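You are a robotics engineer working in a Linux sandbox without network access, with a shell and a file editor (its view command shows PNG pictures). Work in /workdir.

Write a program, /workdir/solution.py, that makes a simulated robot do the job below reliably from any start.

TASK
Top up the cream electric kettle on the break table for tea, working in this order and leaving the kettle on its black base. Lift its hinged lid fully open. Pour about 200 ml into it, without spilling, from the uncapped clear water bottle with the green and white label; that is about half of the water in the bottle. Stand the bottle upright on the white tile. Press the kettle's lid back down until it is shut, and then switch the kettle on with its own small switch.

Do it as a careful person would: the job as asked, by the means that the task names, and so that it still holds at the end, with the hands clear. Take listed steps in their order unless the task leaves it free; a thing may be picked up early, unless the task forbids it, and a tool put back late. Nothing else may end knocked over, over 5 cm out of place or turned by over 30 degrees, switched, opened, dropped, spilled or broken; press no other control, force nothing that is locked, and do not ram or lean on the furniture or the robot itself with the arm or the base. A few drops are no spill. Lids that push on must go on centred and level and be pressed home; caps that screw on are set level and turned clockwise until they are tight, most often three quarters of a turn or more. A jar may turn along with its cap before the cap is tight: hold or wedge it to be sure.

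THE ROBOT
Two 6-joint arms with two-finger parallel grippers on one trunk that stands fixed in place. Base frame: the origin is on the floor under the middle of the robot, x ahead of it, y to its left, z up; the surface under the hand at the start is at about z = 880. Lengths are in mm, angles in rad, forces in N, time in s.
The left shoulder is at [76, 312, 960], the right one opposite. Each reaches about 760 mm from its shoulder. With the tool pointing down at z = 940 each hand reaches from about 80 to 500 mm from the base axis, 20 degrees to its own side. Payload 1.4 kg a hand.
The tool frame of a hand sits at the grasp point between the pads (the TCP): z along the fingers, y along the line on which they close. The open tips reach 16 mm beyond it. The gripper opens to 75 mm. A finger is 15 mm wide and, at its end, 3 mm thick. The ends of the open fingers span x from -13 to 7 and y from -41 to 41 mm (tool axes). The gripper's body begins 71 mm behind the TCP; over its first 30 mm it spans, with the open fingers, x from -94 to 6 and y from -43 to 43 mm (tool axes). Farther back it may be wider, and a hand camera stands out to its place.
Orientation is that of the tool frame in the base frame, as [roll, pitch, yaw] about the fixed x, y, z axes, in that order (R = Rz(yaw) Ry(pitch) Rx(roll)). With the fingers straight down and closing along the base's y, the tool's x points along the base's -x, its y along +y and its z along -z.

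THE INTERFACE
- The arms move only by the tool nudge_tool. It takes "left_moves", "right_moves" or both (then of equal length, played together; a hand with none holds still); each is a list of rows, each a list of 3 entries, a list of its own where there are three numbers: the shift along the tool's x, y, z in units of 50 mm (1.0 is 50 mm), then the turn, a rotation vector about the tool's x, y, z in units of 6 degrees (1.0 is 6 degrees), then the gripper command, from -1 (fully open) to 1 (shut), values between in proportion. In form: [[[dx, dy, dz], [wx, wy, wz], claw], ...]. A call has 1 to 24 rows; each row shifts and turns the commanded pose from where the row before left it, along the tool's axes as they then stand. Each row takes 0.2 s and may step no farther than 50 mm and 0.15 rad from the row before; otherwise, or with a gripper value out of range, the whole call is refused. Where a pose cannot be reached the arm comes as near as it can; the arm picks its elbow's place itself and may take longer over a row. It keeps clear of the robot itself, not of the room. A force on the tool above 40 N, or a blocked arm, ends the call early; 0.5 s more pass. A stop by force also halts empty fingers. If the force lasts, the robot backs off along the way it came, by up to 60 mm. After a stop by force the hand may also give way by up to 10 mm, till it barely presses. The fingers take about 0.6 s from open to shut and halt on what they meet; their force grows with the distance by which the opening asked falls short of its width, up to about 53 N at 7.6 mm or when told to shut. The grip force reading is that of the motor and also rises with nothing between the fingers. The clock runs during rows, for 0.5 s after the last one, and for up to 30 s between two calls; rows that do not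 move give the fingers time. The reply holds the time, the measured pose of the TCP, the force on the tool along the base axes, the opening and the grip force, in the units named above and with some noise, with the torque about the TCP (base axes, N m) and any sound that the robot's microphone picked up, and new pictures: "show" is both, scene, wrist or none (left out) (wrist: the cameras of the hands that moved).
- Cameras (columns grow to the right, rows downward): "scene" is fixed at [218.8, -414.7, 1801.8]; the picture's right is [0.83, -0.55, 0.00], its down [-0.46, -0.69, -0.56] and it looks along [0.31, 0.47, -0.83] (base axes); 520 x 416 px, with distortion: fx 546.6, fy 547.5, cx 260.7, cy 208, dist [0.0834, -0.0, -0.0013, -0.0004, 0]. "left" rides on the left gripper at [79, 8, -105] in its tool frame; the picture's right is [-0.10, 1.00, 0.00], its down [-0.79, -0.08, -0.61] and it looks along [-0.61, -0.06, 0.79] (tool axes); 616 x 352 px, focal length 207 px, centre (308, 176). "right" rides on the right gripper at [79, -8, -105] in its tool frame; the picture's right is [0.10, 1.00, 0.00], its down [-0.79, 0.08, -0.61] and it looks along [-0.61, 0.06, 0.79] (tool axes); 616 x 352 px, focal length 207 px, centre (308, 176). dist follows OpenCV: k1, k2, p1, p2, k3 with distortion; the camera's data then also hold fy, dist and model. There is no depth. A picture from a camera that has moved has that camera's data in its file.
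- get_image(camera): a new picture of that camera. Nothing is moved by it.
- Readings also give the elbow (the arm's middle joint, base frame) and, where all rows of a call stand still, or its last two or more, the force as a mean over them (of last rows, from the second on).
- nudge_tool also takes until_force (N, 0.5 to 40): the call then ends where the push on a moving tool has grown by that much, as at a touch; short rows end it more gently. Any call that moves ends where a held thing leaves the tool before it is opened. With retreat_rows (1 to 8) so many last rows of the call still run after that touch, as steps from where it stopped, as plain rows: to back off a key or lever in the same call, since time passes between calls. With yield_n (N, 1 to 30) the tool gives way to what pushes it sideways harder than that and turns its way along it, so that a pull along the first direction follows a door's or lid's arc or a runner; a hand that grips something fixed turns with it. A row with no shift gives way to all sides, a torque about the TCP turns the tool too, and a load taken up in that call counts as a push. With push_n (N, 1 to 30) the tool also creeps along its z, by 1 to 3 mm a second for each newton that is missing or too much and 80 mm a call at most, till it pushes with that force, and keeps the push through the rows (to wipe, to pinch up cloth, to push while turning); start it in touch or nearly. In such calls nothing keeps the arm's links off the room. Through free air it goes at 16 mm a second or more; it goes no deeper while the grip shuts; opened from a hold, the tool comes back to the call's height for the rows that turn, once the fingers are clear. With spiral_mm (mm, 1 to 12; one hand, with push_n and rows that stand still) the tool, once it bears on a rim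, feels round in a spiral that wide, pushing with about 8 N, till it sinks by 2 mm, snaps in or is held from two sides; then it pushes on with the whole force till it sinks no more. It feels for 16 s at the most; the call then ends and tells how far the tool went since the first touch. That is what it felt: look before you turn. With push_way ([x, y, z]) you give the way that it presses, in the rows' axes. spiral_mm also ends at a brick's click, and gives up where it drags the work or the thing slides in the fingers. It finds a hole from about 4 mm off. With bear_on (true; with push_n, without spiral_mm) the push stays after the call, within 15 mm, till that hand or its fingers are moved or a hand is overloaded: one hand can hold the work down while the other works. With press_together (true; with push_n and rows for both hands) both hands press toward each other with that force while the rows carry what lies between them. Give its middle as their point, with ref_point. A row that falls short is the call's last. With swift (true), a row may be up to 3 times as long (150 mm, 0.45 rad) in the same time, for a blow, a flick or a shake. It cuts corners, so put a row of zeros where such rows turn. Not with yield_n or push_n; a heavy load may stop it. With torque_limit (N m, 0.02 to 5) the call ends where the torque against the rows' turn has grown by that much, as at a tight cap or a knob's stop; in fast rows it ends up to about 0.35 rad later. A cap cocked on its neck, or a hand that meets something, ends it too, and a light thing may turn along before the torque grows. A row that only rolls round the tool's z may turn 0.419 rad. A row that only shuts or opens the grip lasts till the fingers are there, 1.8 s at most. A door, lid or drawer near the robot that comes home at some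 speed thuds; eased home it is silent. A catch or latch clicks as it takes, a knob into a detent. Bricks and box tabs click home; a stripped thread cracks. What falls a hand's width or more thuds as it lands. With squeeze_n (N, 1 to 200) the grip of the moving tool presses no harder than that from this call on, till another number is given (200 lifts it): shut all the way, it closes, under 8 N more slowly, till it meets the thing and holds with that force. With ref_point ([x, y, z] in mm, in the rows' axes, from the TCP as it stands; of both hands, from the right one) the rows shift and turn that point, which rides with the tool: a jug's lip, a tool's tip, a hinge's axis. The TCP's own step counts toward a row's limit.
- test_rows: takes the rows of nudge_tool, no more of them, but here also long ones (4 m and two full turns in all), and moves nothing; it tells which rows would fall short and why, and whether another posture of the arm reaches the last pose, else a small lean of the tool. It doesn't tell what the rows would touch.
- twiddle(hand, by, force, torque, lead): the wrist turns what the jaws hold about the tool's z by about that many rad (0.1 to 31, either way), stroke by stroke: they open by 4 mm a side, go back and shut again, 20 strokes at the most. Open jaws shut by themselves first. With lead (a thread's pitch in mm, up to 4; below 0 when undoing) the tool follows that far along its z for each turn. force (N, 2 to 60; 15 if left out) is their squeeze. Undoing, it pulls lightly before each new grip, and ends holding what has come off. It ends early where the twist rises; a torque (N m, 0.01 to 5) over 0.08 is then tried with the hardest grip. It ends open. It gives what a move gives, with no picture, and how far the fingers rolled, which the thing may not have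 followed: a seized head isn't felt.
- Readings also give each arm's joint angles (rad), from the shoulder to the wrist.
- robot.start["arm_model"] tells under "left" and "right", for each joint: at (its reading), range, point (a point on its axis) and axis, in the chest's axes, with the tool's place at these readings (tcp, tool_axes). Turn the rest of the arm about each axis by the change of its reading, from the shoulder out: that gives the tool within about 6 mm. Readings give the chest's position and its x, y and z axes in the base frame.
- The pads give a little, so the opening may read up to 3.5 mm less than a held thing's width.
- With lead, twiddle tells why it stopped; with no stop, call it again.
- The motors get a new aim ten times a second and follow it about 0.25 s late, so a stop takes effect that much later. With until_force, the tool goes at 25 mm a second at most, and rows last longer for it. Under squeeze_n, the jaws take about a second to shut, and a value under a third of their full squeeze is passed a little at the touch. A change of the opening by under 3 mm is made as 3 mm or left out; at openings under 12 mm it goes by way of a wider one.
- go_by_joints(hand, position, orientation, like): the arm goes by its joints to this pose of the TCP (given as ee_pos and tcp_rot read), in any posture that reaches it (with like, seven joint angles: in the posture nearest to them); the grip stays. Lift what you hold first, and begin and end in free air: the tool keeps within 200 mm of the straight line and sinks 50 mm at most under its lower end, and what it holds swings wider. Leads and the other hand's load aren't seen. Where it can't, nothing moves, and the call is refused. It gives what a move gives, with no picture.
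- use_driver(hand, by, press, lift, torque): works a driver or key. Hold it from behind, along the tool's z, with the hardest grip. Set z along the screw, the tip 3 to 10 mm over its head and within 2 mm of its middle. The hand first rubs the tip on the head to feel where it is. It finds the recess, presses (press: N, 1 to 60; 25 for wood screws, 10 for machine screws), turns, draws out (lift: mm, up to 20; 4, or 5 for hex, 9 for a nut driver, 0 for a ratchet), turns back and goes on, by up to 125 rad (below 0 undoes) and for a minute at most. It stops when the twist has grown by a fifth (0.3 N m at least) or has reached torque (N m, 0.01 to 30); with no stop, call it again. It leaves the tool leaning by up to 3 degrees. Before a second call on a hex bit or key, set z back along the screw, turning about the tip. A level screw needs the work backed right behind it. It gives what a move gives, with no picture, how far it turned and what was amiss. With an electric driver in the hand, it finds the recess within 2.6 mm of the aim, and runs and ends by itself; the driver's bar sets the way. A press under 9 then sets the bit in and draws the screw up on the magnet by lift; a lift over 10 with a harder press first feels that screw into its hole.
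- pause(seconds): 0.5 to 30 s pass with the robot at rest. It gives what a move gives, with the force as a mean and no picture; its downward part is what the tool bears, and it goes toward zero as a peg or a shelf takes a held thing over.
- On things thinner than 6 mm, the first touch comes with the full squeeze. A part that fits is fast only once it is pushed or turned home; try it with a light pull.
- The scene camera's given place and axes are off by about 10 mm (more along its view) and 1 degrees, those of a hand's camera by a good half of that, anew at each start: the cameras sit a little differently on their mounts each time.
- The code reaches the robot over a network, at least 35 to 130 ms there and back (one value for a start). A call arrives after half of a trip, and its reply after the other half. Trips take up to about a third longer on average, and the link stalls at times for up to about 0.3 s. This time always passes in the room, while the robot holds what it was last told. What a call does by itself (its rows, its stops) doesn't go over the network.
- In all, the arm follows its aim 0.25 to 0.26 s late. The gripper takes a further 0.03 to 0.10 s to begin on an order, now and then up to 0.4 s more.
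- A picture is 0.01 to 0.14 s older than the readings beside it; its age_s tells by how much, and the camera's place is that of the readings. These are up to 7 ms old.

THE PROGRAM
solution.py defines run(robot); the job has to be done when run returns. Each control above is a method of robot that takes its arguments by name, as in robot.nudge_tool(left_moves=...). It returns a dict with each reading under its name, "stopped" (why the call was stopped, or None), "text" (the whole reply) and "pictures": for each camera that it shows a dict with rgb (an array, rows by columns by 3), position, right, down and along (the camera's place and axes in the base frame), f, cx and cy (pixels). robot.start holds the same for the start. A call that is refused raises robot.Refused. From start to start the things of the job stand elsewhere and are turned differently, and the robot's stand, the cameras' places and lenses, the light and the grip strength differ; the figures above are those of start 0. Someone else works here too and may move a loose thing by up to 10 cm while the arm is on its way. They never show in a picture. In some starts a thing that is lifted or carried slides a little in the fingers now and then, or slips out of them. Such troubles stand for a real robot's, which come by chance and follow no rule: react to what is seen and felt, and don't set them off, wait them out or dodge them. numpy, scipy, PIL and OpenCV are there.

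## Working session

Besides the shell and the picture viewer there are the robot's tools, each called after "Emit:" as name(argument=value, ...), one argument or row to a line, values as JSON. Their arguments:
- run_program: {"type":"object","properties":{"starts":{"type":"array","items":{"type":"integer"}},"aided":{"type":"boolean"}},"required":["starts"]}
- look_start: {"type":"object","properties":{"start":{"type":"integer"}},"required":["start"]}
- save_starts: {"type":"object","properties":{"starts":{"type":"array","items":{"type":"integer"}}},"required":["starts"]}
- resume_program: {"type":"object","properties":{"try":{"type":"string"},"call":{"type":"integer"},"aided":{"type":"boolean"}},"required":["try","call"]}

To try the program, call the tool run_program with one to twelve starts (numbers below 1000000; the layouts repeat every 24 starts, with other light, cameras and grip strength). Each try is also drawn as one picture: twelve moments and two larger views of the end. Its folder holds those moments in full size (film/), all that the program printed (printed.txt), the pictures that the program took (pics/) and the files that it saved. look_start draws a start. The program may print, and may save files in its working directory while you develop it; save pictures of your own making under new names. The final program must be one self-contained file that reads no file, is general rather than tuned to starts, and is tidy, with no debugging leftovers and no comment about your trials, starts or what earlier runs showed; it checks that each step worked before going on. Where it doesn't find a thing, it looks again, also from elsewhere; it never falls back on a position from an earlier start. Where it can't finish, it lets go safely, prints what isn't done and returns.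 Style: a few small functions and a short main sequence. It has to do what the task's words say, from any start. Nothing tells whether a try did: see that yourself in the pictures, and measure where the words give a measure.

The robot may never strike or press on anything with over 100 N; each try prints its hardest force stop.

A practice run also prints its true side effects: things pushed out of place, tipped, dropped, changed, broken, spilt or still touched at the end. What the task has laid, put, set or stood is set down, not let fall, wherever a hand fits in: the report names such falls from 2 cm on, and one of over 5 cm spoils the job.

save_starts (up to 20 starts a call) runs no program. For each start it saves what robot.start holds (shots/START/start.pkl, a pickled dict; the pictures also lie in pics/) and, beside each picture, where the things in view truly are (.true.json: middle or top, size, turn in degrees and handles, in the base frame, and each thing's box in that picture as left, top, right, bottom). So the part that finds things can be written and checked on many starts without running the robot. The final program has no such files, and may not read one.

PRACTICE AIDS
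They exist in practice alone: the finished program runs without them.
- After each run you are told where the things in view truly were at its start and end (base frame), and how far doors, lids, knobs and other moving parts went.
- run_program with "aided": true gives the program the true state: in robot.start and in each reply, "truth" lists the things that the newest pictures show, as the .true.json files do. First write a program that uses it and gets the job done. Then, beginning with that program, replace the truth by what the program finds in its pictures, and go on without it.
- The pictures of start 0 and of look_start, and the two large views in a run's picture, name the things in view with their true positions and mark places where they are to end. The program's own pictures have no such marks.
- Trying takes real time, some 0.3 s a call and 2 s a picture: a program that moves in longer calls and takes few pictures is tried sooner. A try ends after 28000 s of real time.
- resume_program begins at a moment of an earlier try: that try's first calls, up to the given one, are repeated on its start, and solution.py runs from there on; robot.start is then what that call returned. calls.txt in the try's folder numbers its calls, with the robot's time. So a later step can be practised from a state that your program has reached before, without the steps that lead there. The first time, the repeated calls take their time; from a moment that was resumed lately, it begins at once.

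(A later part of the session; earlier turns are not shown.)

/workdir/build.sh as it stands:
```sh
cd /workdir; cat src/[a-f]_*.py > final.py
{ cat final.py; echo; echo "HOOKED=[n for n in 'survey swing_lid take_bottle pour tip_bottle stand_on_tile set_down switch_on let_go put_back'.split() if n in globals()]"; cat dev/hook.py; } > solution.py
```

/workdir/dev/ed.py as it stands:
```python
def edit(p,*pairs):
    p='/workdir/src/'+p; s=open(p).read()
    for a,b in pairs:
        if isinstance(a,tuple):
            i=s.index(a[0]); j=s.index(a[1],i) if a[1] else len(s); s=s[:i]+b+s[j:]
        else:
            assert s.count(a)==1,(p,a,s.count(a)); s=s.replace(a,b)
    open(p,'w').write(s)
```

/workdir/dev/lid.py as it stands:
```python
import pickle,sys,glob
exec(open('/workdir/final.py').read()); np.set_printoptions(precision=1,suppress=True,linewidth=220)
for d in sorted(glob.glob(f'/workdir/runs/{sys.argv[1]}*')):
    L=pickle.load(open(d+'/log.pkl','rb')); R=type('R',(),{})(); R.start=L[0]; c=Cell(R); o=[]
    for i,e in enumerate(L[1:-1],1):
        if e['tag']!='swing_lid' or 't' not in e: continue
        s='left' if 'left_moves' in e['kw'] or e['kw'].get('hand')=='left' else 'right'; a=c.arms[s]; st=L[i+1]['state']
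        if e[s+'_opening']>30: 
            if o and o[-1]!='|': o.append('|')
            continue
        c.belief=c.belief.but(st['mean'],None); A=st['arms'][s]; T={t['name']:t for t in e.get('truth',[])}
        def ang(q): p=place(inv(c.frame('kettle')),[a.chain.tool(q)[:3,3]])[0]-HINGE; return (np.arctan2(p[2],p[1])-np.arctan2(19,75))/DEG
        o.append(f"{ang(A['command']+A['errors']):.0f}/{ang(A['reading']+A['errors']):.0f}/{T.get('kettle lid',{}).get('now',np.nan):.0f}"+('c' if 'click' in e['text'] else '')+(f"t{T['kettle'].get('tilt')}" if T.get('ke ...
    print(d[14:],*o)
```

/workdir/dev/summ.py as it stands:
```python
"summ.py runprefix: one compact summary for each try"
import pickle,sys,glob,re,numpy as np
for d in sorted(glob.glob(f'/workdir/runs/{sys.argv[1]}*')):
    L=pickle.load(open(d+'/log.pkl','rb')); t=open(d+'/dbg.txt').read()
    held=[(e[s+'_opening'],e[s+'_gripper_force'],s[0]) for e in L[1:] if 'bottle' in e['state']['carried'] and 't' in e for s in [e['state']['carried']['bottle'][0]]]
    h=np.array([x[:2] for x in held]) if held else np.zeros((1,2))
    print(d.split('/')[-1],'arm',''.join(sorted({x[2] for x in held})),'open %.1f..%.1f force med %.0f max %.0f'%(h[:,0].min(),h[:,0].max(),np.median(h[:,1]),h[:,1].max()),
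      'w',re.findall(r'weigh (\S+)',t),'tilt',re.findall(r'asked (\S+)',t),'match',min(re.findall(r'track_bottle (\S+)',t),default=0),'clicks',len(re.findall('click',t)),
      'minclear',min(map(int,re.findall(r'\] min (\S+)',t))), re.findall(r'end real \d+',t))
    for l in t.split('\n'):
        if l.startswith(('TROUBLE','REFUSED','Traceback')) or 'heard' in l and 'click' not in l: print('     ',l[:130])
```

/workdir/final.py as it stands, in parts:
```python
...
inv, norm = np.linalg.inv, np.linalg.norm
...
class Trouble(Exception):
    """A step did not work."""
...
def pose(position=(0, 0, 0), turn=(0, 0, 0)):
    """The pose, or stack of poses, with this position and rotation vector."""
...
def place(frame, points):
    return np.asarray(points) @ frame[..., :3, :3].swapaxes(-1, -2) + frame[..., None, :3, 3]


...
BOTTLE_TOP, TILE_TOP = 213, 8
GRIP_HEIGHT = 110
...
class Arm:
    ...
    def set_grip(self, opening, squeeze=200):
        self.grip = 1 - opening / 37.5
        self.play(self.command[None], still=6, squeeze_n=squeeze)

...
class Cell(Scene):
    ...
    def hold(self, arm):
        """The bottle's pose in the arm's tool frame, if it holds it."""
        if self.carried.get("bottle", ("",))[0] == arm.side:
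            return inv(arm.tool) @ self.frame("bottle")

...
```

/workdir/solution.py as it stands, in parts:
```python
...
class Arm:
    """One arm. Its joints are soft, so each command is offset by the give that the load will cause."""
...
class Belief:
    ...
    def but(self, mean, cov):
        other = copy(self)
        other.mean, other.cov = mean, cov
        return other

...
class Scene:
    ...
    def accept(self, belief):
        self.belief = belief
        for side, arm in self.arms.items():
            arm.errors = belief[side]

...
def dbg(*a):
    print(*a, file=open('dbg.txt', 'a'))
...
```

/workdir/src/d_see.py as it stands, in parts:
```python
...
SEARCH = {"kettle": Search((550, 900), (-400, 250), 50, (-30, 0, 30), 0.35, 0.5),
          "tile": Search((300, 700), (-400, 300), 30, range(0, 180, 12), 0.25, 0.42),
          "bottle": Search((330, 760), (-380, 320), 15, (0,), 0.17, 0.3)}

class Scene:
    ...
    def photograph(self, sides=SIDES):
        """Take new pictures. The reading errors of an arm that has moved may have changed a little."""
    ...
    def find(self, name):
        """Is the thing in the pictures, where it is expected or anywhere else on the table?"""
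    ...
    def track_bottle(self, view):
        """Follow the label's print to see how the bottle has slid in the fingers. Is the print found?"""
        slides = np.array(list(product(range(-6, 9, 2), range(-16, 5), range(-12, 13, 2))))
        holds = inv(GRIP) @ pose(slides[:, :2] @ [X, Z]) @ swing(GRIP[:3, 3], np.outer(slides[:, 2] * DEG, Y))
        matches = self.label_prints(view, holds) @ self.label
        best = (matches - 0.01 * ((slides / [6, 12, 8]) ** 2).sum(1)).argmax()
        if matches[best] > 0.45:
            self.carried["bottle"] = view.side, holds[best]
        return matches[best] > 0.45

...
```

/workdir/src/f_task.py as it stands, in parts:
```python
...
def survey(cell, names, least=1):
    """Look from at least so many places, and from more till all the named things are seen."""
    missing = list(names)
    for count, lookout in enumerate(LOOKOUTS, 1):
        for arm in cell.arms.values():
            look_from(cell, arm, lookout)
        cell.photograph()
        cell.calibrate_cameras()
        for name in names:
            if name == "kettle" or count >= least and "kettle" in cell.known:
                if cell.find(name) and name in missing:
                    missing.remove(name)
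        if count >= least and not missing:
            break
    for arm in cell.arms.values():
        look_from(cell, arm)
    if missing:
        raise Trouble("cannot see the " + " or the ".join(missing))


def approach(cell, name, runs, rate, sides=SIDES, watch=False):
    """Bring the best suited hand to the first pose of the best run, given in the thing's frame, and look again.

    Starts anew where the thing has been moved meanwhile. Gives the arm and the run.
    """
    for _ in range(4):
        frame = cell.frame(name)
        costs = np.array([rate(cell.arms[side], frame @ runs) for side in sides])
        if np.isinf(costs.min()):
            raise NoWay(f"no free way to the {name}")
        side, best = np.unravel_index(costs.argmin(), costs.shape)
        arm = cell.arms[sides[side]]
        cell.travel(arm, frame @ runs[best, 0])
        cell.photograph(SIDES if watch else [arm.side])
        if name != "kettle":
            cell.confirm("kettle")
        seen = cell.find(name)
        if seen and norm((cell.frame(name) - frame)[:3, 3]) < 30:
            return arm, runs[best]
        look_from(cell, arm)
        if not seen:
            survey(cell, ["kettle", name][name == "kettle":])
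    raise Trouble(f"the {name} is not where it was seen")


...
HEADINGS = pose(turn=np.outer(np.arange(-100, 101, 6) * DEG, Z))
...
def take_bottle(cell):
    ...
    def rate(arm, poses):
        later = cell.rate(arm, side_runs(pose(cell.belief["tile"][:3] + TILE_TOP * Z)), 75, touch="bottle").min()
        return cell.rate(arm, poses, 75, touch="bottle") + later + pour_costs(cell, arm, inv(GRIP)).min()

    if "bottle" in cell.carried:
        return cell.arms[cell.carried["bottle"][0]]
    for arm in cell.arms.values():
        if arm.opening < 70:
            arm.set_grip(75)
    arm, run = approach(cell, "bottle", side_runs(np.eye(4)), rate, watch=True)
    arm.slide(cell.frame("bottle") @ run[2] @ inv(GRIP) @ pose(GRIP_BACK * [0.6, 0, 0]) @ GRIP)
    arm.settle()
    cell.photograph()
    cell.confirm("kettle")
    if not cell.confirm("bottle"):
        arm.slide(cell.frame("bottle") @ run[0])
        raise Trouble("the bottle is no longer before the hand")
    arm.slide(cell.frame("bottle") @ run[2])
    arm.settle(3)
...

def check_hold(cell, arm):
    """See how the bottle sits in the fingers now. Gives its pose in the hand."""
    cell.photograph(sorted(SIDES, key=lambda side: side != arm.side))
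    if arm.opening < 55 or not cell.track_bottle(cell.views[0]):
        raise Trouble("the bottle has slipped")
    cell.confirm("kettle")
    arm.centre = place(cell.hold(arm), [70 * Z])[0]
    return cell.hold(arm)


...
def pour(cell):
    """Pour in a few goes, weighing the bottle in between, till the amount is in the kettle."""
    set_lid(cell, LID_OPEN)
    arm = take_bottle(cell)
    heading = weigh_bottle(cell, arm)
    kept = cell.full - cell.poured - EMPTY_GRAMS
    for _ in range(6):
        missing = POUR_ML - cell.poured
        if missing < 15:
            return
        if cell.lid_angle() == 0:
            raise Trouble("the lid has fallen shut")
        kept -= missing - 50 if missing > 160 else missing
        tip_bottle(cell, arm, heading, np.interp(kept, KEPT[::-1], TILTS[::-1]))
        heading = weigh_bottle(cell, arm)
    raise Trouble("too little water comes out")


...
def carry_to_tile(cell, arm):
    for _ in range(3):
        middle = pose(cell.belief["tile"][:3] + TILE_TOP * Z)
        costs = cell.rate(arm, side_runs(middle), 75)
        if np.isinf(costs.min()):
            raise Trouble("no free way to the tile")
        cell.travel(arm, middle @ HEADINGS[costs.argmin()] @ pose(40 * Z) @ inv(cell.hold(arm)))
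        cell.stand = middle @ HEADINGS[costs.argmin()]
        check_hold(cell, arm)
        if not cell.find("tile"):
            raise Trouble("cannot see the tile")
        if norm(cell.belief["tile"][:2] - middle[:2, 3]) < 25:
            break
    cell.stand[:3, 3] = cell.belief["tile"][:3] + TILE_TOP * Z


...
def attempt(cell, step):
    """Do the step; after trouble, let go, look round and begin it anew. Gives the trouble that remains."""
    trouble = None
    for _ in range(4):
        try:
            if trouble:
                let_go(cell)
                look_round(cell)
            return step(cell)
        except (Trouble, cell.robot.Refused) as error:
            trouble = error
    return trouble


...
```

```bash
cd /workdir; export OMP_NUM_THREADS=1 OPENBLAS_NUM_THREADS=1; for d in runs/01[58]_* runs/02[01]_*; do echo $d $(grep track_bottle $d/dbg.txt | sed 's/.*slid \[\([^]]*\)\].*/\1/' | awk '{printf "%d ", $3}'); done; python - <<'E'
import sys; sys.path.insert(0,'dev')
from ed import edit
edit('d_see.py',('15, (0,), 0.17, 0.3)','15, (0,), 0.19, 0.3)'),('range(-16, 5), range(-12, 13, 2)','range(-22, 5), range(-12, 13, 2)'))
edit('f_task.py',('''            arm.set_grip(75)
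    arm, run = approach(cell, "bottle"''','''            arm.set_grip(75)
    look_for(cell, "kettle", "bottle")
    arm, run = approach(cell, "bottle"'''),
('''def approach(cell, name''','''def look_for(cell, *names):
    """See whether the things still stand where they stood; look round for them if they are not in view."""
    cell.photograph()
    if not all(cell.find(name) for name in names):
        survey(cell, names)


def approach(cell, name'''),
('''    cell.photograph()
    if not all([cell.find(name) for name in SEARCH]):
        survey(cell, list(SEARCH))
''','''    look_for(cell, *SEARCH)
'''),
('''            raise Trouble("the lid has fallen shut")
''','''            raise Trouble("the lid has fallen shut")
        if place(inv(cell.hold(arm)), [(0, 0, 0)])[0, 2] > GRIP_HEIGHT + 13:
            raise Trouble("the bottle has slid too far to pour from")
'''),
('''        cell.stand = middle @ HEADINGS[costs.argmin()]
        check_hold(cell, arm)
''','''        check_hold(cell, arm)
'''),
('''    cell.stand[:3, 3] = cell.belief["tile"][:3] + TILE_TOP * Z
''','''    cell.stand = pose(cell.belief["tile"][:3] + TILE_TOP * Z) @ HEADINGS[costs.argmin()]
'''),
('''    trouble = None
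    for _ in range(4):''','''    trouble = None
    for _ in range(5):'''))
E
sh build.sh; sed -n '/^def carry_to_tile/,/^def switch_on/p' src/f_task.py
```

```text
runs/015_start0 0 0 0 -1 -1 -1 -1 -1 -1
runs/015_start10 0 0 0 1 1 0 1 1 1
runs/015_start12
runs/015_start2 0 0 0 0 0 0 0 0 0
runs/015_start3 0 -4 -7
runs/015_start4 0 0 0 0 0 0 0 0 0
runs/015_start5 0 0 0 0 1 0 1 1 -1
runs/015_start6 0 0 -1 0 0 -1 0 0 0
runs/018_start10 0 0 0 0 0 0 0 0 0
runs/018_start12 0 0 0 0 0 0 0 0 0
runs/018_start13 0 0 0 0 0 0 0 0 0
runs/018_start3 0 0 0 0 0 0 -1 0 0
runs/018_start5 0 0 0 0 0 0 0 0 0
runs/018_start9 0 0 0 0 0 0 0 0 0
runs/020_start25 0 0 0 0 0 0 0 0 0
runs/020_start31
runs/020_start32 0 0 0 0 0 0 0 0 0
runs/020_start44 0 0 0 -3 -3 0 -3 -3 -3
runs/020_start46 0 0 0 0 0 0 0 0 0
runs/020_start7
runs/021_start55 0 -3 -1 -3 -3 -1 -3 -3 -3
runs/021_start7 0 0 -4 -5 -9 -14 0 0 -1 0 -6 -6 -6 -6 -6
def carry_to_tile(cell, arm):
    for _ in range(3):
        middle = pose(cell.belief["tile"][:3] + TILE_TOP * Z)
        costs = cell.rate(arm, side_runs(middle), 75)
        if np.isinf(costs.min()):
            raise Trouble("no free way to the tile")
        cell.travel(arm, middle @ HEADINGS[costs.argmin()] @ pose(40 * Z) @ inv(cell.hold(arm)))
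        check_hold(cell, arm)
        if not cell.find("tile"):
            raise Trouble("cannot see the tile")
        if norm(cell.belief["tile"][:2] - middle[:2, 3]) < 25:
            break
    cell.stand = pose(cell.belief["tile"][:3] + TILE_TOP * Z) @ HEADINGS[costs.argmin()]


def is_on_tile(cell):
    off = place(inv(cell.frame("tile")), [cell.belief["bottle"][:3]])[0]
    return "bottle" not in cell.carried and abs(off[0]) < 45 and abs(off[1]) < 12


def stand_on_tile(cell):
    if is_on_tile(cell):
        return
    arm = take_bottle(cell)
    carry_to_tile(cell, arm)
    set_down(cell, arm)
    cell.photograph()
    cell.confirm("kettle")
    cell.confirm("bottle")
    look_from(cell, arm)
    look_for(cell, *SEARCH)
    if not is_on_tile(cell):
        raise Trouble("the bottle is not seen on the tile")


# ---------------------------------------------------------------- the switch

def switch_on(cell):
```

```bash
cd /workdir; cat > dev/inject.py <<'E'

# ======== injected troubles
ONCE = set()
def once(k):
    if k in ONCE: return False
    ONCE.add(k); dbg('INJECT', k); return True
def shift(c, n, d):
    m = c.belief.mean.copy(); m[c.belief.part[n]][:3] += d; c.accept(c.belief.but(m, c.belief.cov))
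_approach = approach
def approach(cell, name, *a, **k):
    if name == 'bottle' and once('bottle moved'): shift(cell, 'bottle', [-55, -25, 0])
    r = _approach(cell, name, *a, **k)
    if name == 'kettle' and cell.robot.tag == 'switch_on' and once('switch missed'): shift(cell, 'kettle', [-28, 0, 0]); UNDO.append([28, 0, 0])
    if name == 'kettle' and cell.robot.tag == 'swing_lid' and once('knob missed'): shift(cell, 'kettle', [0, 0, 25]); UNDO.append([0, 0, -25])
    return r
UNDO = []
_look_from = look_from
def look_from(cell, *a):
    while UNDO: shift(cell, 'kettle', UNDO.pop())
    return _look_from(cell, *a)
_sg = Arm.set_grip
def sg(a, opening, squeeze=200):
    return _sg(a, opening, 1 if squeeze == 24 and once('weak grip') else squeeze)
Arm.set_grip = sg
_ctt = carry_to_tile
def carry_to_tile(cell, arm):
    if once('tile moved'): shift(cell, 'tile', [20, 60, 0])
    return _ctt(cell, arm)
E
sh build.sh; cat dev/inject.py >> solution.py; sed -i "s/l.startswith(('TROUBLE'/l.startswith(('INJECT','TROUBLE'/" dev/summ.py
```

```text
(no output)
```

Emit:
run_program(
  starts=[7,14,17,21],
  aided=true,
)

```text
start 7: the program ran to its end; ended at 863 s after 560 calls; force stops 0; side effects: none; picture: runs/022_start7/film.png
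truly, at the start (base frame, mm): kettle lid middle [721.0, 45.0, 1095.0], turned to -0.0 degrees (shut 0.0, open 82.0); water bottle middle [554.0, 143.0, 986.0], turned 84.0 degrees; kettle middle [720.0, 17.0, 994.0], turned -90.0 degrees; white wall tile middle [412.0, 42.0, 884.0], turned 166.0 degrees; kettle switch middle [623.0, -8.0, 918.0], turned to 0.0 degrees (shut 0.0, open 14.0); microwave power dial middle [300.0, -574.0, 1074.0], turned to 180.0 degrees (shut 0.0, open 180.0); microwave door middle [328.0, -344.0, 1021.0], turned to 0.0 degrees (shut 0.0, open 100.0); microwave timer dial middle [300.0, -574.0, 977.0], turned to 0.0 degrees (shut 0.0, open 300.0); enamel mug middle [440.0, 520.0, 920.0], turned -120.0 degrees; enamel mug middle [440.0, 380.0, 920.0], turned -180.0 degrees; teaspoon middle [450.0, 670.0, 887.0], turned -170.0 degrees; microwave turntable middle [494.0, -353.0, 928.0], turned to 0.0 degrees (shut 0.0, open 90.0); dish towel middle [613.0, 597.0, 881.0], its own corners [[543.0, 701.0, 881.0], [537.0, 504.0, 881.0], [675.0, 496.0, 881.0], [682.0, 693.0, 881.0]], 100% lying open; paper cup middle [620.0, 300.0, 936.0], turned -180.0 degrees
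truly, at the end (base frame, mm): kettle lid middle [725.0, 40.0, 1095.0], turned to -0.0 degrees (shut 0.0, open 82.0); water bottle middle [414.0, 47.0, 994.0], turned 92.0 degrees; kettle middle [721.0, 13.0, 994.0], turned -96.0 degrees; white wall tile middle [412.0, 42.0, 884.0], turned 166.0 degrees; kettle switch middle [623.0, -1.0, 918.0], turned to 0.0 degrees (shut 0.0, open 14.0); microwave door middle [328.0, -344.0, 1021.0], turned to 0.0 degrees (shut 0.0, open 100.0); microwave turntable middle [494.0, -353.0, 928.0], turned to 0.0 degrees (shut 0.0, open 90.0); enamel mug middle [440.0, 380.0, 920.0], turned -180.0 degrees
truly, parts that move: kettle lid turns from 0 (shut) to 82 (open) degrees: -0 at the start, -0 to 82 on the way, -0 at the end; kettle switch turns from 0 (shut) to 14 (open) degrees: 0 at the start, 0 to 0 on the way, 0 at the end; microwave power dial turns from 0 (shut) to 180 (open) degrees: 180 at the start, 180 to 180 on the way, 180 at the end; microwave door turns from 0 (shut) to 100 (open) degrees: 0 at the start, 0 to 0 on the way, 0 at the end; microwave timer dial turns from 0 (shut) to 300 (open) degrees: 0 at the start, 0 to 0 on the way, 0 at the end; microwave turntable turns from 0 (shut) to 90 (open) degrees: 0 at the start, 0 to 0 on the way, 0 at the end; radio tuning knob turns from 0 (shut) to 270 (open) degrees: 0 at the start, 0 to 0 on the way, 0 at the end; radio volume knob turns from 0 (shut) to 270 (open) degrees: 0 at the start, 0 to 0 on the way, 0 at the end
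Stopped, as the left arm stopped early: stopped in row 18 (left hand): the arm was blocked; the commanded pose is now the measured one. Not done: shut the lid; switch the kettle on.

start 14: the program ran to its end; ended at 537 s after 389 calls; force stops 0; side effects: none; picture: runs/022_start14/film.png
truly, at the start (base frame, mm): kettle lid middle [721.0, -105.0, 1095.0], turned to -0.0 degrees (shut 0.0, open 82.0); water bottle middle [533.0, -66.0, 986.0], turned 72.0 degrees; kettle middle [720.0, -133.0, 994.0], turned -90.0 degrees; white wall tile middle [506.0, 46.0, 884.0], turned -3.0 degrees; kettle switch middle [623.0, -158.0, 918.0], turned to 0.0 degrees (shut 0.0, open 14.0); teaspoon middle [450.0, 520.0, 887.0], turned -170.0 degrees; enamel mug middle [440.0, 370.0, 920.0], turned -120.0 degrees; microwave door middle [328.0, -494.0, 1021.0], turned to 0.0 degrees (shut 0.0, open 100.0); enamel mug middle [440.0, 230.0, 920.0], turned -180.0 degrees; kettle base middle [720.0, -102.0, 891.0], turned -90.0 degrees; dish towel middle [613.0, 447.0, 881.0], its own corners [[543.0, 551.0, 881.0], [537.0, 354.0, 881.0], [675.0, 346.0, 881.0], [682.0, 543.0, 881.0]], 100% lying open; ham sandwich middle [600.0, 580.0, 898.0]; microwave cord middle [785.0, -330.0, 909.0]
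truly, at the end (base frame, mm): kettle lid middle [723.0, -109.0, 1095.0], turned to -0.0 degrees (shut 0.0, open 82.0); water bottle middle [501.0, 34.0, 994.0], turned 86.0 degrees; kettle middle [721.0, -137.0, 994.0], turned -94.0 degrees; white wall tile middle [506.0, 46.0, 884.0], turned -3.0 degrees; kettle switch middle [624.0, -154.0, 909.0], turned to 14.0 degrees (shut 0.0, open 14.0); enamel mug middle [440.0, 230.0, 920.0], turned -180.0 degrees; microwave door middle [328.0, -494.0, 1021.0], turned to 0.0 degrees (shut 0.0, open 100.0); enamel mug middle [440.0, 370.0, 920.0], turned -120.0 degrees; paper cup middle [620.0, 150.0, 936.0], turned -180.0 degrees
truly, parts that move: kettle lid turns from 0 (shut) to 82 (open) degrees: -0 at the start, -0 to 82 on the way, -0 at the end; kettle switch turns from 0 (shut) to 14 (open) degrees: 0 at the start, 0 to 14 on the way, 14 at the end; microwave door turns from 0 (shut) to 100 (open) degrees: 0 at the start, 0 to 0 on the way, 0 at the end; microwave turntable turns from 0 (shut) to 90 (open) degrees: 0 at the start, 0 to 0 on the way, 0 at the end; radio tuning knob turns from 0 (shut) to 270 (open) degrees: 0 at the start, 0 to 0 on the way, 0 at the end; radio volume knob turns from 0 (shut) to 270 (open) degrees: 0 at the start, 0 to 0 on the way, 0 at the end
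Done: about 191 ml poured, the lid is shut and the kettle is on.

start 17: the program ran to its end; ended at 682 s after 587 calls; force stops 0; side effects: none; picture: runs/022_start17/film.png
truly, at the start (base frame, mm): kettle lid middle [721.0, -205.0, 1095.0], turned to -0.0 degrees (shut 0.0, open 82.0); water bottle middle [559.0, -134.0, 986.0], turned 65.0 degrees; kettle middle [720.0, -233.0, 994.0], turned -90.0 degrees; white wall tile middle [447.0, -28.0, 884.0], turned -73.0 degrees; kettle switch middle [623.0, -258.0, 918.0], turned to 0.0 degrees (shut 0.0, open 14.0); teaspoon middle [450.0, 420.0, 887.0], turned -170.0 degrees; kettle base middle [720.0, -202.0, 891.0], turned -90.0 degrees; enamel mug middle [440.0, 270.0, 920.0], turned -120.0 degrees; microwave door middle [328.0, -594.0, 1021.0], turned to 0.0 degrees (shut 0.0, open 100.0); microwave cord middle [785.0, -430.0, 909.0]; paper cup middle [620.0, 50.0, 936.0], turned -180.0 degrees; ham sandwich middle [600.0, 480.0, 898.0]; microwave plug middle [878.0, -380.0, 1050.0], turned -90.0 degrees; kettle cord middle [849.0, -144.0, 919.0]; enamel mug middle [440.0, 130.0, 920.0], turned -180.0 degrees; dish towel middle [613.0, 347.0, 881.0], its own corners [[543.0, 451.0, 881.0], [537.0, 254.0, 881.0], [675.0, 246.0, 881.0], [682.0, 443.0, 881.0]], 100% lying open
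truly, at the end (base frame, mm): kettle lid middle [722.0, -205.0, 1095.0], turned to -0.0 degrees (shut 0.0, open 82.0); water bottle middle [448.0, -32.0, 994.0], turned 108.0 degrees; kettle middle [721.0, -233.0, 994.0], turned -90.0 degrees; white wall tile middle [447.0, -28.0, 884.0], turned -73.0 degrees; kettle switch middle [625.0, -255.0, 909.0], turned to 14.0 degrees (shut 0.0, open 14.0); enamel mug middle [440.0, 130.0, 920.0], turned -180.0 degrees; enamel mug middle [440.0, 270.0, 920.0], turned -120.0 degrees; teaspoon middle [450.0, 420.0, 887.0], turned -170.0 degrees; paper cup middle [620.0, 50.0, 936.0], turned -180.0 degrees
truly, parts that move: kettle lid turns from 0 (shut) to 82 (open) degrees: -0 at the start, -0 to 82 on the way, -0 at the end; kettle switch turns from 0 (shut) to 14 (open) degrees: 0 at the start, 0 to 14 on the way, 14 at the end; microwave door turns from 0 (shut) to 100 (open) degrees: 0 at the start, 0 to 0 on the way, 0 at the end; radio tuning knob turns from 0 (shut) to 270 (open) degrees: 0 at the start, 0 to 0 on the way, 0 at the end; radio volume knob turns from 0 (shut) to 270 (open) degrees: 0 at the start, 0 to 0 on the way, 0 at the end
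Done: about 233 ml poured, the lid is shut and the kettle is on.

start 21: the program ran to its end; ended at 699 s after 581 calls; force stops 0; side effects: none; picture: runs/022_start21/film.png
truly, at the start (base frame, mm): kettle lid middle [721.0, -155.0, 1095.0], turned to -0.0 degrees (shut 0.0, open 82.0); water bottle middle [537.0, -92.0, 986.0], turned -97.0 degrees; kettle middle [720.0, -183.0, 994.0], turned -90.0 degrees; white wall tile middle [452.0, 26.0, 884.0], turned -29.0 degrees; kettle switch middle [623.0, -208.0, 918.0], turned to 0.0 degrees (shut 0.0, open 14.0); teaspoon middle [450.0, 470.0, 887.0], turned -170.0 degrees; enamel mug middle [440.0, 320.0, 920.0], turned -120.0 degrees; microwave door middle [328.0, -544.0, 1021.0], turned to 0.0 degrees (shut 0.0, open 100.0); kettle base middle [720.0, -152.0, 891.0], turned -90.0 degrees; microwave cord middle [785.0, -380.0, 909.0]; enamel mug middle [440.0, 180.0, 920.0], turned -180.0 degrees; microwave plug middle [878.0, -330.0, 1050.0], turned -90.0 degrees; ham sandwich middle [600.0, 530.0, 898.0]; dish towel middle [613.0, 397.0, 881.0], its own corners [[543.0, 501.0, 881.0], [537.0, 304.0, 881.0], [675.0, 296.0, 881.0], [682.0, 493.0, 881.0]], 100% lying open; kettle cord middle [849.0, -94.0, 919.0]; paper cup middle [620.0, 100.0, 936.0], turned -180.0 degrees
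truly, at the end (base frame, mm): kettle lid middle [723.0, -158.0, 1095.0], turned to -0.0 degrees (shut 0.0, open 82.0); water bottle middle [445.0, 19.0, 994.0], turned -65.0 degrees; kettle middle [721.0, -186.0, 994.0], turned -93.0 degrees; white wall tile middle [452.0, 26.0, 884.0], turned -29.0 degrees; kettle switch middle [624.0, -204.0, 909.0], turned to 14.0 degrees (shut 0.0, open 14.0); enamel mug middle [440.0, 180.0, 920.0], turned -180.0 degrees; enamel mug middle [440.0, 320.0, 920.0], turned -120.0 degrees; microwave door middle [328.0, -544.0, 1021.0], turned to 0.0 degrees (shut 0.0, open 100.0); paper cup middle [620.0, 100.0, 936.0], turned -180.0 degrees
truly, parts that move: kettle lid turns from 0 (shut) to 82 (open) degrees: -0 at the start, -0 to 82 on the way, -0 at the end; kettle switch turns from 0 (shut) to 14 (open) degrees: 0 at the start, 0 to 14 on the way, 14 at the end; microwave door turns from 0 (shut) to 100 (open) degrees: 0 at the start, 0 to 0 on the way, 0 at the end; radio tuning knob turns from 0 (shut) to 270 (open) degrees: 0 at the start, 0 to 0 on the way, 0 at the end; radio volume knob turns from 0 (shut) to 270 (open) degrees: 0 at the start, 0 to 0 on the way, 0 at the end
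Done: about 194 ml poured, the lid is shut and the kettle is on.
```

```bash
cd /workdir; python dev/summ.py 022; python dev/lid.py 022; n=$(grep -n "== swing_lid" runs/022_start7/dbg.txt | sed -n 3p | cut -d: -f1); tail -n +$((n-6)) runs/022_start7/dbg.txt | grep -v "fit " | cut -c1-160 | head -70
```

```text
022_start14 arm r open 60.9..61.2 force med 5 max 6 w ['425', '333', '234'] tilt ['84.2', '89.1'] match 0.77 clicks 2 minclear 2 ['end real 952']
      INJECT knob missed
      TROUBLE 42 the fingers missed the lid
      INJECT bottle moved
      INJECT weak grip
      INJECT tile moved
      INJECT switch missed
      TROUBLE 356 the switch's lamp is not lit
022_start17 arm r open 0.0..61.5 force med 21 max 22 w ['415', '378', '298', '248', '182'] tilt ['84.7', '88.5', '90.0'] match 0.77 clicks 2 minclear 9 ['end real 1330']
      INJECT knob missed
      TROUBLE 42 the fingers missed the lid
      INJECT bottle moved
      INJECT weak grip
         >> 183 heard: thud
      TROUBLE 184 the right arm stopped early: stopped (right hand): the held thing left the tool; the commanded pose is now the measure
      INJECT tile moved
      INJECT switch missed
      TROUBLE 556 the switch's lamp is not lit
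022_start21 arm r open 0.0..65.5 force med 23 max 25 w ['405', '413', '287', '211'] tilt ['85.1', '88.9'] match 0.66 clicks 2 minclear 4 ['end real 1113']
      INJECT knob missed
      TROUBLE 42 the fingers missed the lid
      INJECT bottle moved
      INJECT weak grip
      TROUBLE 185 the right arm stopped early: stopped (right hand): the held thing left the tool; the commanded pose is now the measure
      TROUBLE 254 the right arm stopped early: stopped (right hand): the held thing left the tool; the commanded pose is now the measure
      TROUBLE 264 the right arm stopped early: stopped in row 21 (right hand): the arm was blocked; the commanded pose is now the measur
      INJECT tile moved
      INJECT switch missed
      TROUBLE 549 the switch's lamp is not lit
022_start7 arm l open 61.0..61.6 force med 5 max 6 w ['420', '311', '213'] tilt ['84.4', '88.6'] match 0.81 clicks 1 minclear 7 ['end real 1211']
      INJECT knob missed
      TROUBLE 46 the fingers missed the lid
      INJECT bottle moved
      INJECT weak grip
      INJECT tile moved
      TROUBLE 320 no free way to the kettle
      TROUBLE 352 the left arm stopped early: stopped in row 18 (left hand): the arm was blocked; the commanded pose is now the measured
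      TROUBLE 403 the left arm stopped early: stopped in row 18 (left hand): the arm was blocked; the commanded pose is now the measured
      TROUBLE 453 the left arm stopped early: stopped in row 18 (left hand): the arm was blocked; the commanded pose is now the measured
      TROUBLE 504 the left arm stopped early: stopped in row 18 (left hand): the arm was blocked; the commanded pose is now the measured
      TROUBLE 553 the left arm stopped early: stopped in row 18 (left hand): the arm was blocked; the commanded pose is now the measured
022_start14 -4/1/-0 | -5/-0/0 25/13/13 57/45/43 89/77/74 96/83/78 98/86/80 86/84/80 | 83/82/82 53/54/54 23/27/27 -6/0/-0c -36/-1/-0 -1/0/0 |
022_start17 -3/0/-0 | -3/0/0 26/28/27 56/56/56 87/84/82 84/83/82 | 82/82/82 52/55/54 23/29/25 -5/5/-0c -33/4/-0 4/5/0 |
022_start21 -4/0/-0 | -4/1/0 26/22/21 57/50/48 88/81/76 93/83/77 95/86/78 86/85/79 | 81/82/81 51/53/54 22/25/27 -6/-1/-0c -33/-2/-0 -2/-1/-0 |
022_start7 7/1/-0 | -3/1/0 25/26/26 55/56/55 87/84/82 84/84/82 | 67/65/82 37/40/55 8/12/26 12/12/26 | -5/-1/-0 -7/-1/-0 -38/-2/-0 1/1/2 | -5/-0/-0 -7/-0/-0 -37/-2/-0 1/1/2 | -5/1/-0 -7/1/-0 -37/-1/-0 3/3/2 | -5/-0/-0 -7/-0/-0 -38/-2/-0 1/1/2 | -3/0/-0 -5/0/-0 -36/-1/-0 2/2/2 |
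  319 find kettle True [733.2  43.3 880.5] [-0.  -0.  -5.3]
  319 find tile True [423.8  46.7 881. ] [  0.    0.  165.8]
  319 find bottle True [424.8  49.6 886.9] [0. 0. 0.]
== swing_lid call 320 real 864
TROUBLE 320 no free way to the kettle
== swing_lid call 320 real 865
  319 route l to [ 590.    7. 1185.] q [0.65, 0.43, 1.48, -0.59, 2.15, 0.01] clear [181.   35.5] min 35
  322 find kettle True [717.3  47.2 879.5] [ 0.  0. -4.]
  323 set_grip 44.0
  324 follow l p [ 643.    3. 1181.] err [-3.3 -0.1  4.5] rot [-0.2 -0.4 -0.1]
  325 settle l p [ 646.    3. 1178.] err [-0.7  0.1  1.2] rot [ 0.1 -0.   0.1]
  326 follow l p [ 668.    1. 1177.] err [-1.1  0.5  1.3] rot [-0.  -0.2  0.3]
  328 settle l p [ 669.    1. 1176.] err [0.4 0.1 0.4] rot [ 0.3  0.1 -0.2]
  329 set_grip 10.8
  331 settle l p [ 676.   61. 1130.] err [ 2.9 -1.9  0.8] rot [-0.3 -0.5  0.1]
  333 set_grip 39.4
   >> 334 heard: click
  334 follow l p [ 585.   72. 1126.] err [ 3.1 -1.7 -6.9] rot [-0.   0.9 -0. ]
  334 route l to [ 270.  170. 1185.] q [0.57, -0.28, 1.29, 1.42, 1.6, 0.03] clear [  7.3 180.9] min 7
== swing_lid call 338 real 900
  337 route l to [ 641.  103. 1146.] q [0.26, 0.42, 1.39, -0.18, 1.33, -0.01] clear [178.6  46.7] min 47
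  340 find kettle True [724.   49.4 879.6] [ 0. -0. -1.]
  341 set_grip 44.6
  342 follow l p [ 703.   74. 1125.] err [-2.2  2.4  4.5] rot [-0.1 -0.7  0.1]
  346 settle l p [ 705.   71. 1122.] err [ 0.4 -0.7  1.1] rot [ 0.   0.1 -0.1]
  347 follow l p [ 723.   63. 1113.] err [-0.8  0.1 -0.5] rot [ 0.1  0.1 -0.1]
  347 settle l p [ 723.   63. 1113.] err [-0.8  0.1 -0.5] rot [ 0.1  0.1 -0.1]
  348 set_grip 23.5
STOPPED stopped in row 18 (left hand): the arm was blocked; the commanded pose is now the measured one
TROUBLE 352 the left arm stopped early: stopped in row 18 (left hand): the arm was blocked; the commanded pose is now the measured one
  352 set_grip 40.5
  353 follow l p [ 647.  100. 1131.] err [  2.1  -0.7 -12.7] rot [0.6 2.1 0.5]
== let_go call 354 real 930
  354 route l to [ 270.  170. 1185.] q [0.57, -0.28, 1.29, 1.42, 1.6, 0.03] clear [ 36.8 180.9] min 37
  357 route r to [ 270. -170. 1185.] q [0.66, -0.26, 1.27, 1.45, 1.8, 0.27] clear [32.8 35.7] min 33
== survey call 360 real 935
  359 route l to [ 280.  170. 1190.] q [0.53, -0.43, 1.49, 1.18, 1.57, -0.0] clear [178.6 176. ] min 176
  361 route r to [ 280. -170. 1190.] q [0.68, -0.41, 1.47, 1.21, 1.86, 0.23] clear [33.9 32.4] min 32
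  365 find kettle True [730.2  43.2 879.7] [ 0.  -0.  -3.5]
  365 find tile False [423.3  46.8 881.6] [  0.    0.  165.8]
  365 find bottle True [424.6  49.7 887. ] [0. 0. 0.]
  365 route l to [ 380.  190. 1205.] q [0.21, -0.17, 1.3, 1.12, 1.16, -0.75] clear [175.1 144.1] min 144
  367 route r to [ 380. -190. 1205.] q [0.34, -0.21, 1.34, 1.05, 1.46, -0.52] clear [31.7 26.2] min 26
  371 find kettle True [730.9  41.2 879.3] [ 0.  -0.  -3.6]
  371 find tile False [423.   46.2 881.7] [  0.    0.  165.8]
  371 find bottle True [424.8  50.  887.1] [0. 0. 0.]
  371 route l to [ 320.  150. 1200.] q [0.41, -0.18, 1.22, 1.3, 1.47, 0.43] clear [144.6 144.2] min 141
  373 route r to [ 320. -150. 1200.] q [0.52, -0.19, 1.23, 1.31, 1.73, 0.68] clear [24.4 18.4] min 18
  377 find kettle True [731.5  42.2 879.2] [ 0.  -0.  -3.5]
  377 find tile False [423.6  46.9 881.8] [  0.    0.  165.9]
  377 find bottle True [424.7  49.5 887.2] [0. 0. 0.]
  377 route l to [ 270.  170. 1185.] q [0.57, -0.28, 1.29, 1.42, 1.6, 0.03] clear [143.5 180.8] min 143
  379 route r to [ 270. -170. 1185.] q [0.66, -0.26, 1.27, 1.45, 1.8, 0.27] clear [18.6 35.8] min 18
  383 find kettle True [731.5  42.1 879.2] [ 0.  -0.  -3.5]
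  383 find tile True [423.   46.3 881.9] [  0.    0.  165.7]
  383 find bottle True [424.8  49.7 887.1] [0. 0. 0.]
  383 route l to [ 270.  170. 1185.] q [0.57, -0.28, 1.29, 1.42, 1.6, 0.03] clear [179.  180.9] min 179
  385 route r to [ 270. -170. 1185.] q [0.66, -0.26, 1.27, 1.45, 1.8, 0.27] clear [33.2 35.9] min 33
  389 lid_angle 0
== swing_lid call 390 real 974
  389 route l to [ 644.   94. 1146.] q [0.31, 0.43, 1.37, -0.18, 1.47, -0.01] clear [179.2  50.9] min 51
  392 find kettle True [732.   42.2 879.1] [ 0.  -0.  -3.5]
  393 set_grip 44.3
  394 follow l p [ 704.   67. 1127.] err [-2.   0.3  6.5] rot [-0.4 -0.4 -0.3]
  396 settle l p [ 705.   67. 1121.] err [-0.3  0.4  0.3] rot [-0.1  0.1  0.1]
  397 follow l p [ 725.   60. 1111.] err [-0.1  1.4 -2.1] rot [-0.1  0.1  0.1]
  398 settle l p [ 726.   59. 1113.] err [ 0.3  0.6 -0.8] rot [-0.1 -0.   0.1]
  399 set_grip 23.2
STOPPED stopped in row 18 (left hand): the arm was blocked; the commanded pose is now the measured one
TROUBLE 403 the left arm stopped early: stopped in row 18 (left hand): the arm was blocked; the commanded pose is now the measured one
```

```bash
cd /workdir; grep -n "INJECT\|TROUBLE\|weigh\|TRUE\|track_b\|tip_bottle\|== \|thud\|set_grip" runs/022_start17/dbg.txt | sed -n 14,75p | cut -c1-150; echo; grep "fit tile" runs/022_start7/dbg.txt | grep -v " r10" | cut -c1-60 | awk '{printf "%s:%s ", $3,$4}'; echo; for d in runs/018* runs/02[012]*; do echo $d $(grep "fit tile" $d/dbg.txt | grep -v " r10" | awk '{printf "%s:%s ", $3,$4}'); done
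```

```text
95:== pour call 82 real 130
100:== take_bottle call 84 real 132
101:  84 set_grip 75.0
106:INJECT bottle moved
126:INJECT weak grip
127:  103 set_grip 60.9
129:  112 track_bottle 0.82 True slid [ 6.3  0.  -5.8] [  0. -12.   0.]
132:  139 weigh 415
133:  141 track_bottle 0.79 True slid [ 4.3  0.  -6.8] [  0. -12.   0.]
138:== tip_bottle call 142 real 201
140:  149 track_bottle 0.81 True slid [11.6  0.  -6.7] [  0. -10.   0.]
145:   TRUE [(80, [673.0, -77.0, 1146.0])]
148:   >> 183 heard: thud
149:TROUBLE 184 the right arm stopped early: stopped (right hand): the held thing left the tool; the commanded pose is now the measured one
150:== let_go call 184 real 522
151:== put_back call 184 real 522
153:== set_down call 190 real 545
157:  200 set_grip 75.0
161:== survey call 208 real 599
180:== pour call 220 real 623
185:== take_bottle call 222 real 624
200:  234 set_grip 59.0
202:  243 track_bottle 0.99 True slid [-0.  0.  0.] [0. 0. 0.]
205:  271 weigh 378
206:  273 track_bottle 0.92 True slid [-0.  0.  0.] [0. 0. 0.]
211:== tip_bottle call 274 real 695
213:  281 track_bottle 0.92 True slid [-0.  0.  0.] [0. 0. 0.]
218:   TRUE [(84, [664.0, -81.0, 1161.0])]
221:  315 tip_bottle asked 84.7 poured before 37
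222:  317 track_bottle 0.87 True slid [-4.7  0.  -5.8] [0. 2. 0.]
225:  341 weigh 298
226:  343 track_bottle 0.89 True slid [-0.6  0.  -1.4] [ 0. -4.  0.]
231:== tip_bottle call 344 real 890
233:  351 track_bottle 0.89 True slid [-0.6  0.  -1.4] [ 0. -4.  0.]
238:   TRUE [(87, [681.0, -74.0, 1161.0])]
241:  387 tip_bottle asked 88.5 poured before 117
242:  389 track_bottle 0.88 True slid [-3.9  0.  -3.5] [ 0. -6.  0.]
245:  413 weigh 248
246:  415 track_bottle 0.82 True slid [-1.3  0.  -8.2] [ 0. -2.  0.]
251:== tip_bottle call 416 real 1056
253:  423 track_bottle 0.83 True slid [-1.3  0.  -8.2] [ 0. -2.  0.]
258:   TRUE [(90, [662.0, -85.0, 1166.0])]
261:  459 tip_bottle asked 90.0 poured before 166
262:  461 track_bottle 0.80 True slid [-1.3  0.  -8.2] [ 0. -2.  0.]
265:  485 weigh 182
266:  487 track_bottle 0.80 True slid [-1.3  0.  -8.2] [ 0. -2.  0.]
268:== stand_on_tile call 488 real 1216
269:== take_bottle call 488 real 1216
270:INJECT tile moved
272:  497 track_bottle 0.77 True slid [-1.3  0.  -8.2] [ 0. -2.  0.]
281:  502 track_bottle 0.82 True slid [-2.  0. -9.] [0. 0. 0.]
285:== set_down call 503 real 1232
289:  511 set_grip 75.0
300:== swing_lid call 519 real 1248
308:  523 set_grip 43.9
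313:  528 set_grip 23.3
315:  534 set_grip 40.3
322:== switch_on call 540 real 1286
326:INJECT switch missed
327:  543 set_grip 0.0
339:TROUBLE 556 the switch's lamp is not lit
340:== let_go call 556 real 1303

lr:0.54 lr:0.04 lr:0.36 lr:0.46 lr:0.19 lr:0.21 lr:0.00 lr:0.45 lr:0.22 lr:0.20 lr:0.00 lr:0.46 lr:0.22 lr:0.17 lr:0.14 lr:0.45 lr:0.19 lr:0.20 lr:0.00 lr:0.47 
runs/018_start10 rl:0.46 lr:0.55
runs/018_start12 rl:0.36 lr:0.51
runs/018_start13 rl:0.54 lr:0.58
runs/018_start3 rl:0.50 lr:0.47
runs/018_start5 rl:0.41 lr:0.47
runs/018_start9 rl:0.51 lr:0.58
runs/020_start25 rl:0.44 lr:0.56
runs/020_start31 lr:0.54 lr:0.55 lr:0.55
runs/020_start32 rl:0.53 lr:0.61
runs/020_start44 rl:0.33 lr:0.45
runs/020_start46 rl:0.40 lr:0.50
runs/020_start7 lr:0.54 lr:0.55 lr:0.55
runs/021_start55 lr:0.33 lr:0.47 lr:0.34 lr:0.34 lr:0.32
runs/021_start7 lr:0.50 lr:0.38 lr:0.55 lr:0.27 lr:0.28 lr:0.28
runs/022_start14 lr:0.52 rl:0.03 rl:0.52 lr:0.52 lr:0.43
runs/022_start17 lr:0.64 lr:0.65 rl:0.04 rl:0.52 lr:0.56 lr:0.54
runs/022_start21 lr:0.59 lr:0.60 lr:0.56 lr:0.59 rl:0.02 rl:0.55 lr:0.53 lr:0.44
runs/022_start7 lr:0.54 lr:0.04 lr:0.36 lr:0.46 lr:0.19 lr:0.21 lr:0.00 lr:0.45 lr:0.22 lr:0.20 lr:0.00 lr:0.46 lr:0.22 lr:0.17 lr:0.14 lr:0.45 lr:0.19 lr:0.20 lr:0.00 lr:0.47
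```

```bash
cd /workdir; grep -n "INJECT\|TROUBLE\|weigh\|TRUE\|track_b\|tip_bottle\|== \|thud\|set_grip" runs/022_start21/dbg.txt | sed -n 14,70p | cut -c1-150
```

```text
95:== pour call 85 real 141
100:== take_bottle call 87 real 142
101:  87 set_grip 74.9
106:INJECT bottle moved
126:INJECT weak grip
127:  107 set_grip 61.9
129:  116 track_bottle 0.96 True slid [0.7 0.  0.8] [ 0. -2.  0.]
132:  143 weigh 405
133:  145 track_bottle 0.92 True slid [0.7 0.  0.8] [ 0. -2.  0.]
138:== tip_bottle call 146 real 218
140:  153 track_bottle 0.66 True slid [ 1.4  0.  -4.4] [ 0. -4.  0.]
145:   TRUE [(64, [668.0, -24.0, 1143.0])]
148:TROUBLE 185 the right arm stopped early: stopped (right hand): the held thing left the tool; the commanded pose is now the measured one
149:== let_go call 185 real 275
150:== put_back call 185 real 275
152:== set_down call 194 real 298
156:  205 set_grip 74.9
160:== survey call 213 real 357
191:== pour call 231 real 406
196:== take_bottle call 233 real 408
211:  246 set_grip 59.8
213:TROUBLE 254 the right arm stopped early: stopped (right hand): the held thing left the tool; the commanded pose is now the measured one
214:== let_go call 254 real 454
215:== put_back call 254 real 454
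216:== set_down call 255 real 456
221:TROUBLE 264 the right arm stopped early: stopped in row 21 (right hand): the arm was blocked; the commanded pose is now the measured one
222:  265 set_grip 74.9
224:== let_go call 267 real 483
227:== survey call 273 real 499
246:== pour call 285 real 521
251:== take_bottle call 287 real 522
266:  299 set_grip 59.0
268:  308 track_bottle 0.98 True slid [-0.  0.  0.] [0. 0. 0.]
271:  336 weigh 413
272:  338 track_bottle 0.89 True slid [-0.  0.  0.] [0. 0. 0.]
277:== tip_bottle call 339 real 594
279:  346 track_bottle 0.87 True slid [-0.  0.  0.] [0. 0. 0.]
284:   TRUE [(84, [673.0, -31.0, 1153.0])]
287:  381 tip_bottle asked 85.1 poured before -8
288:  383 track_bottle 0.89 True slid [-0.  0.  0.] [0. 0. 0.]
291:  406 weigh 287
292:  408 track_bottle 0.89 True slid [0.7 0.  0.8] [ 0. -2.  0.]
297:== tip_bottle call 409 real 820
299:  416 track_bottle 0.89 True slid [0.7 0.  0.8] [ 0. -2.  0.]
304:   TRUE [(88, [676.0, -32.0, 1161.0])]
307:  452 tip_bottle asked 88.9 poured before 118
308:  454 track_bottle 0.90 True slid [0.7 0.  0.8] [ 0. -2.  0.]
311:  478 weigh 211
312:  480 track_bottle 0.89 True slid [0.7 0.  0.8] [ 0. -2.  0.]
314:== stand_on_tile call 481 real 999
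315:== take_bottle call 481 real 999
316:INJECT tile moved
318:  489 track_bottle 0.83 True slid [0.7 0.  0.8] [ 0. -2.  0.]
327:  494 track_bottle 0.86 True slid [0.7 0.  0.8] [ 0. -2.  0.]
331:== set_down call 495 real 1015
335:  503 set_grip 74.9
350:== swing_lid call 511 real 1034
```

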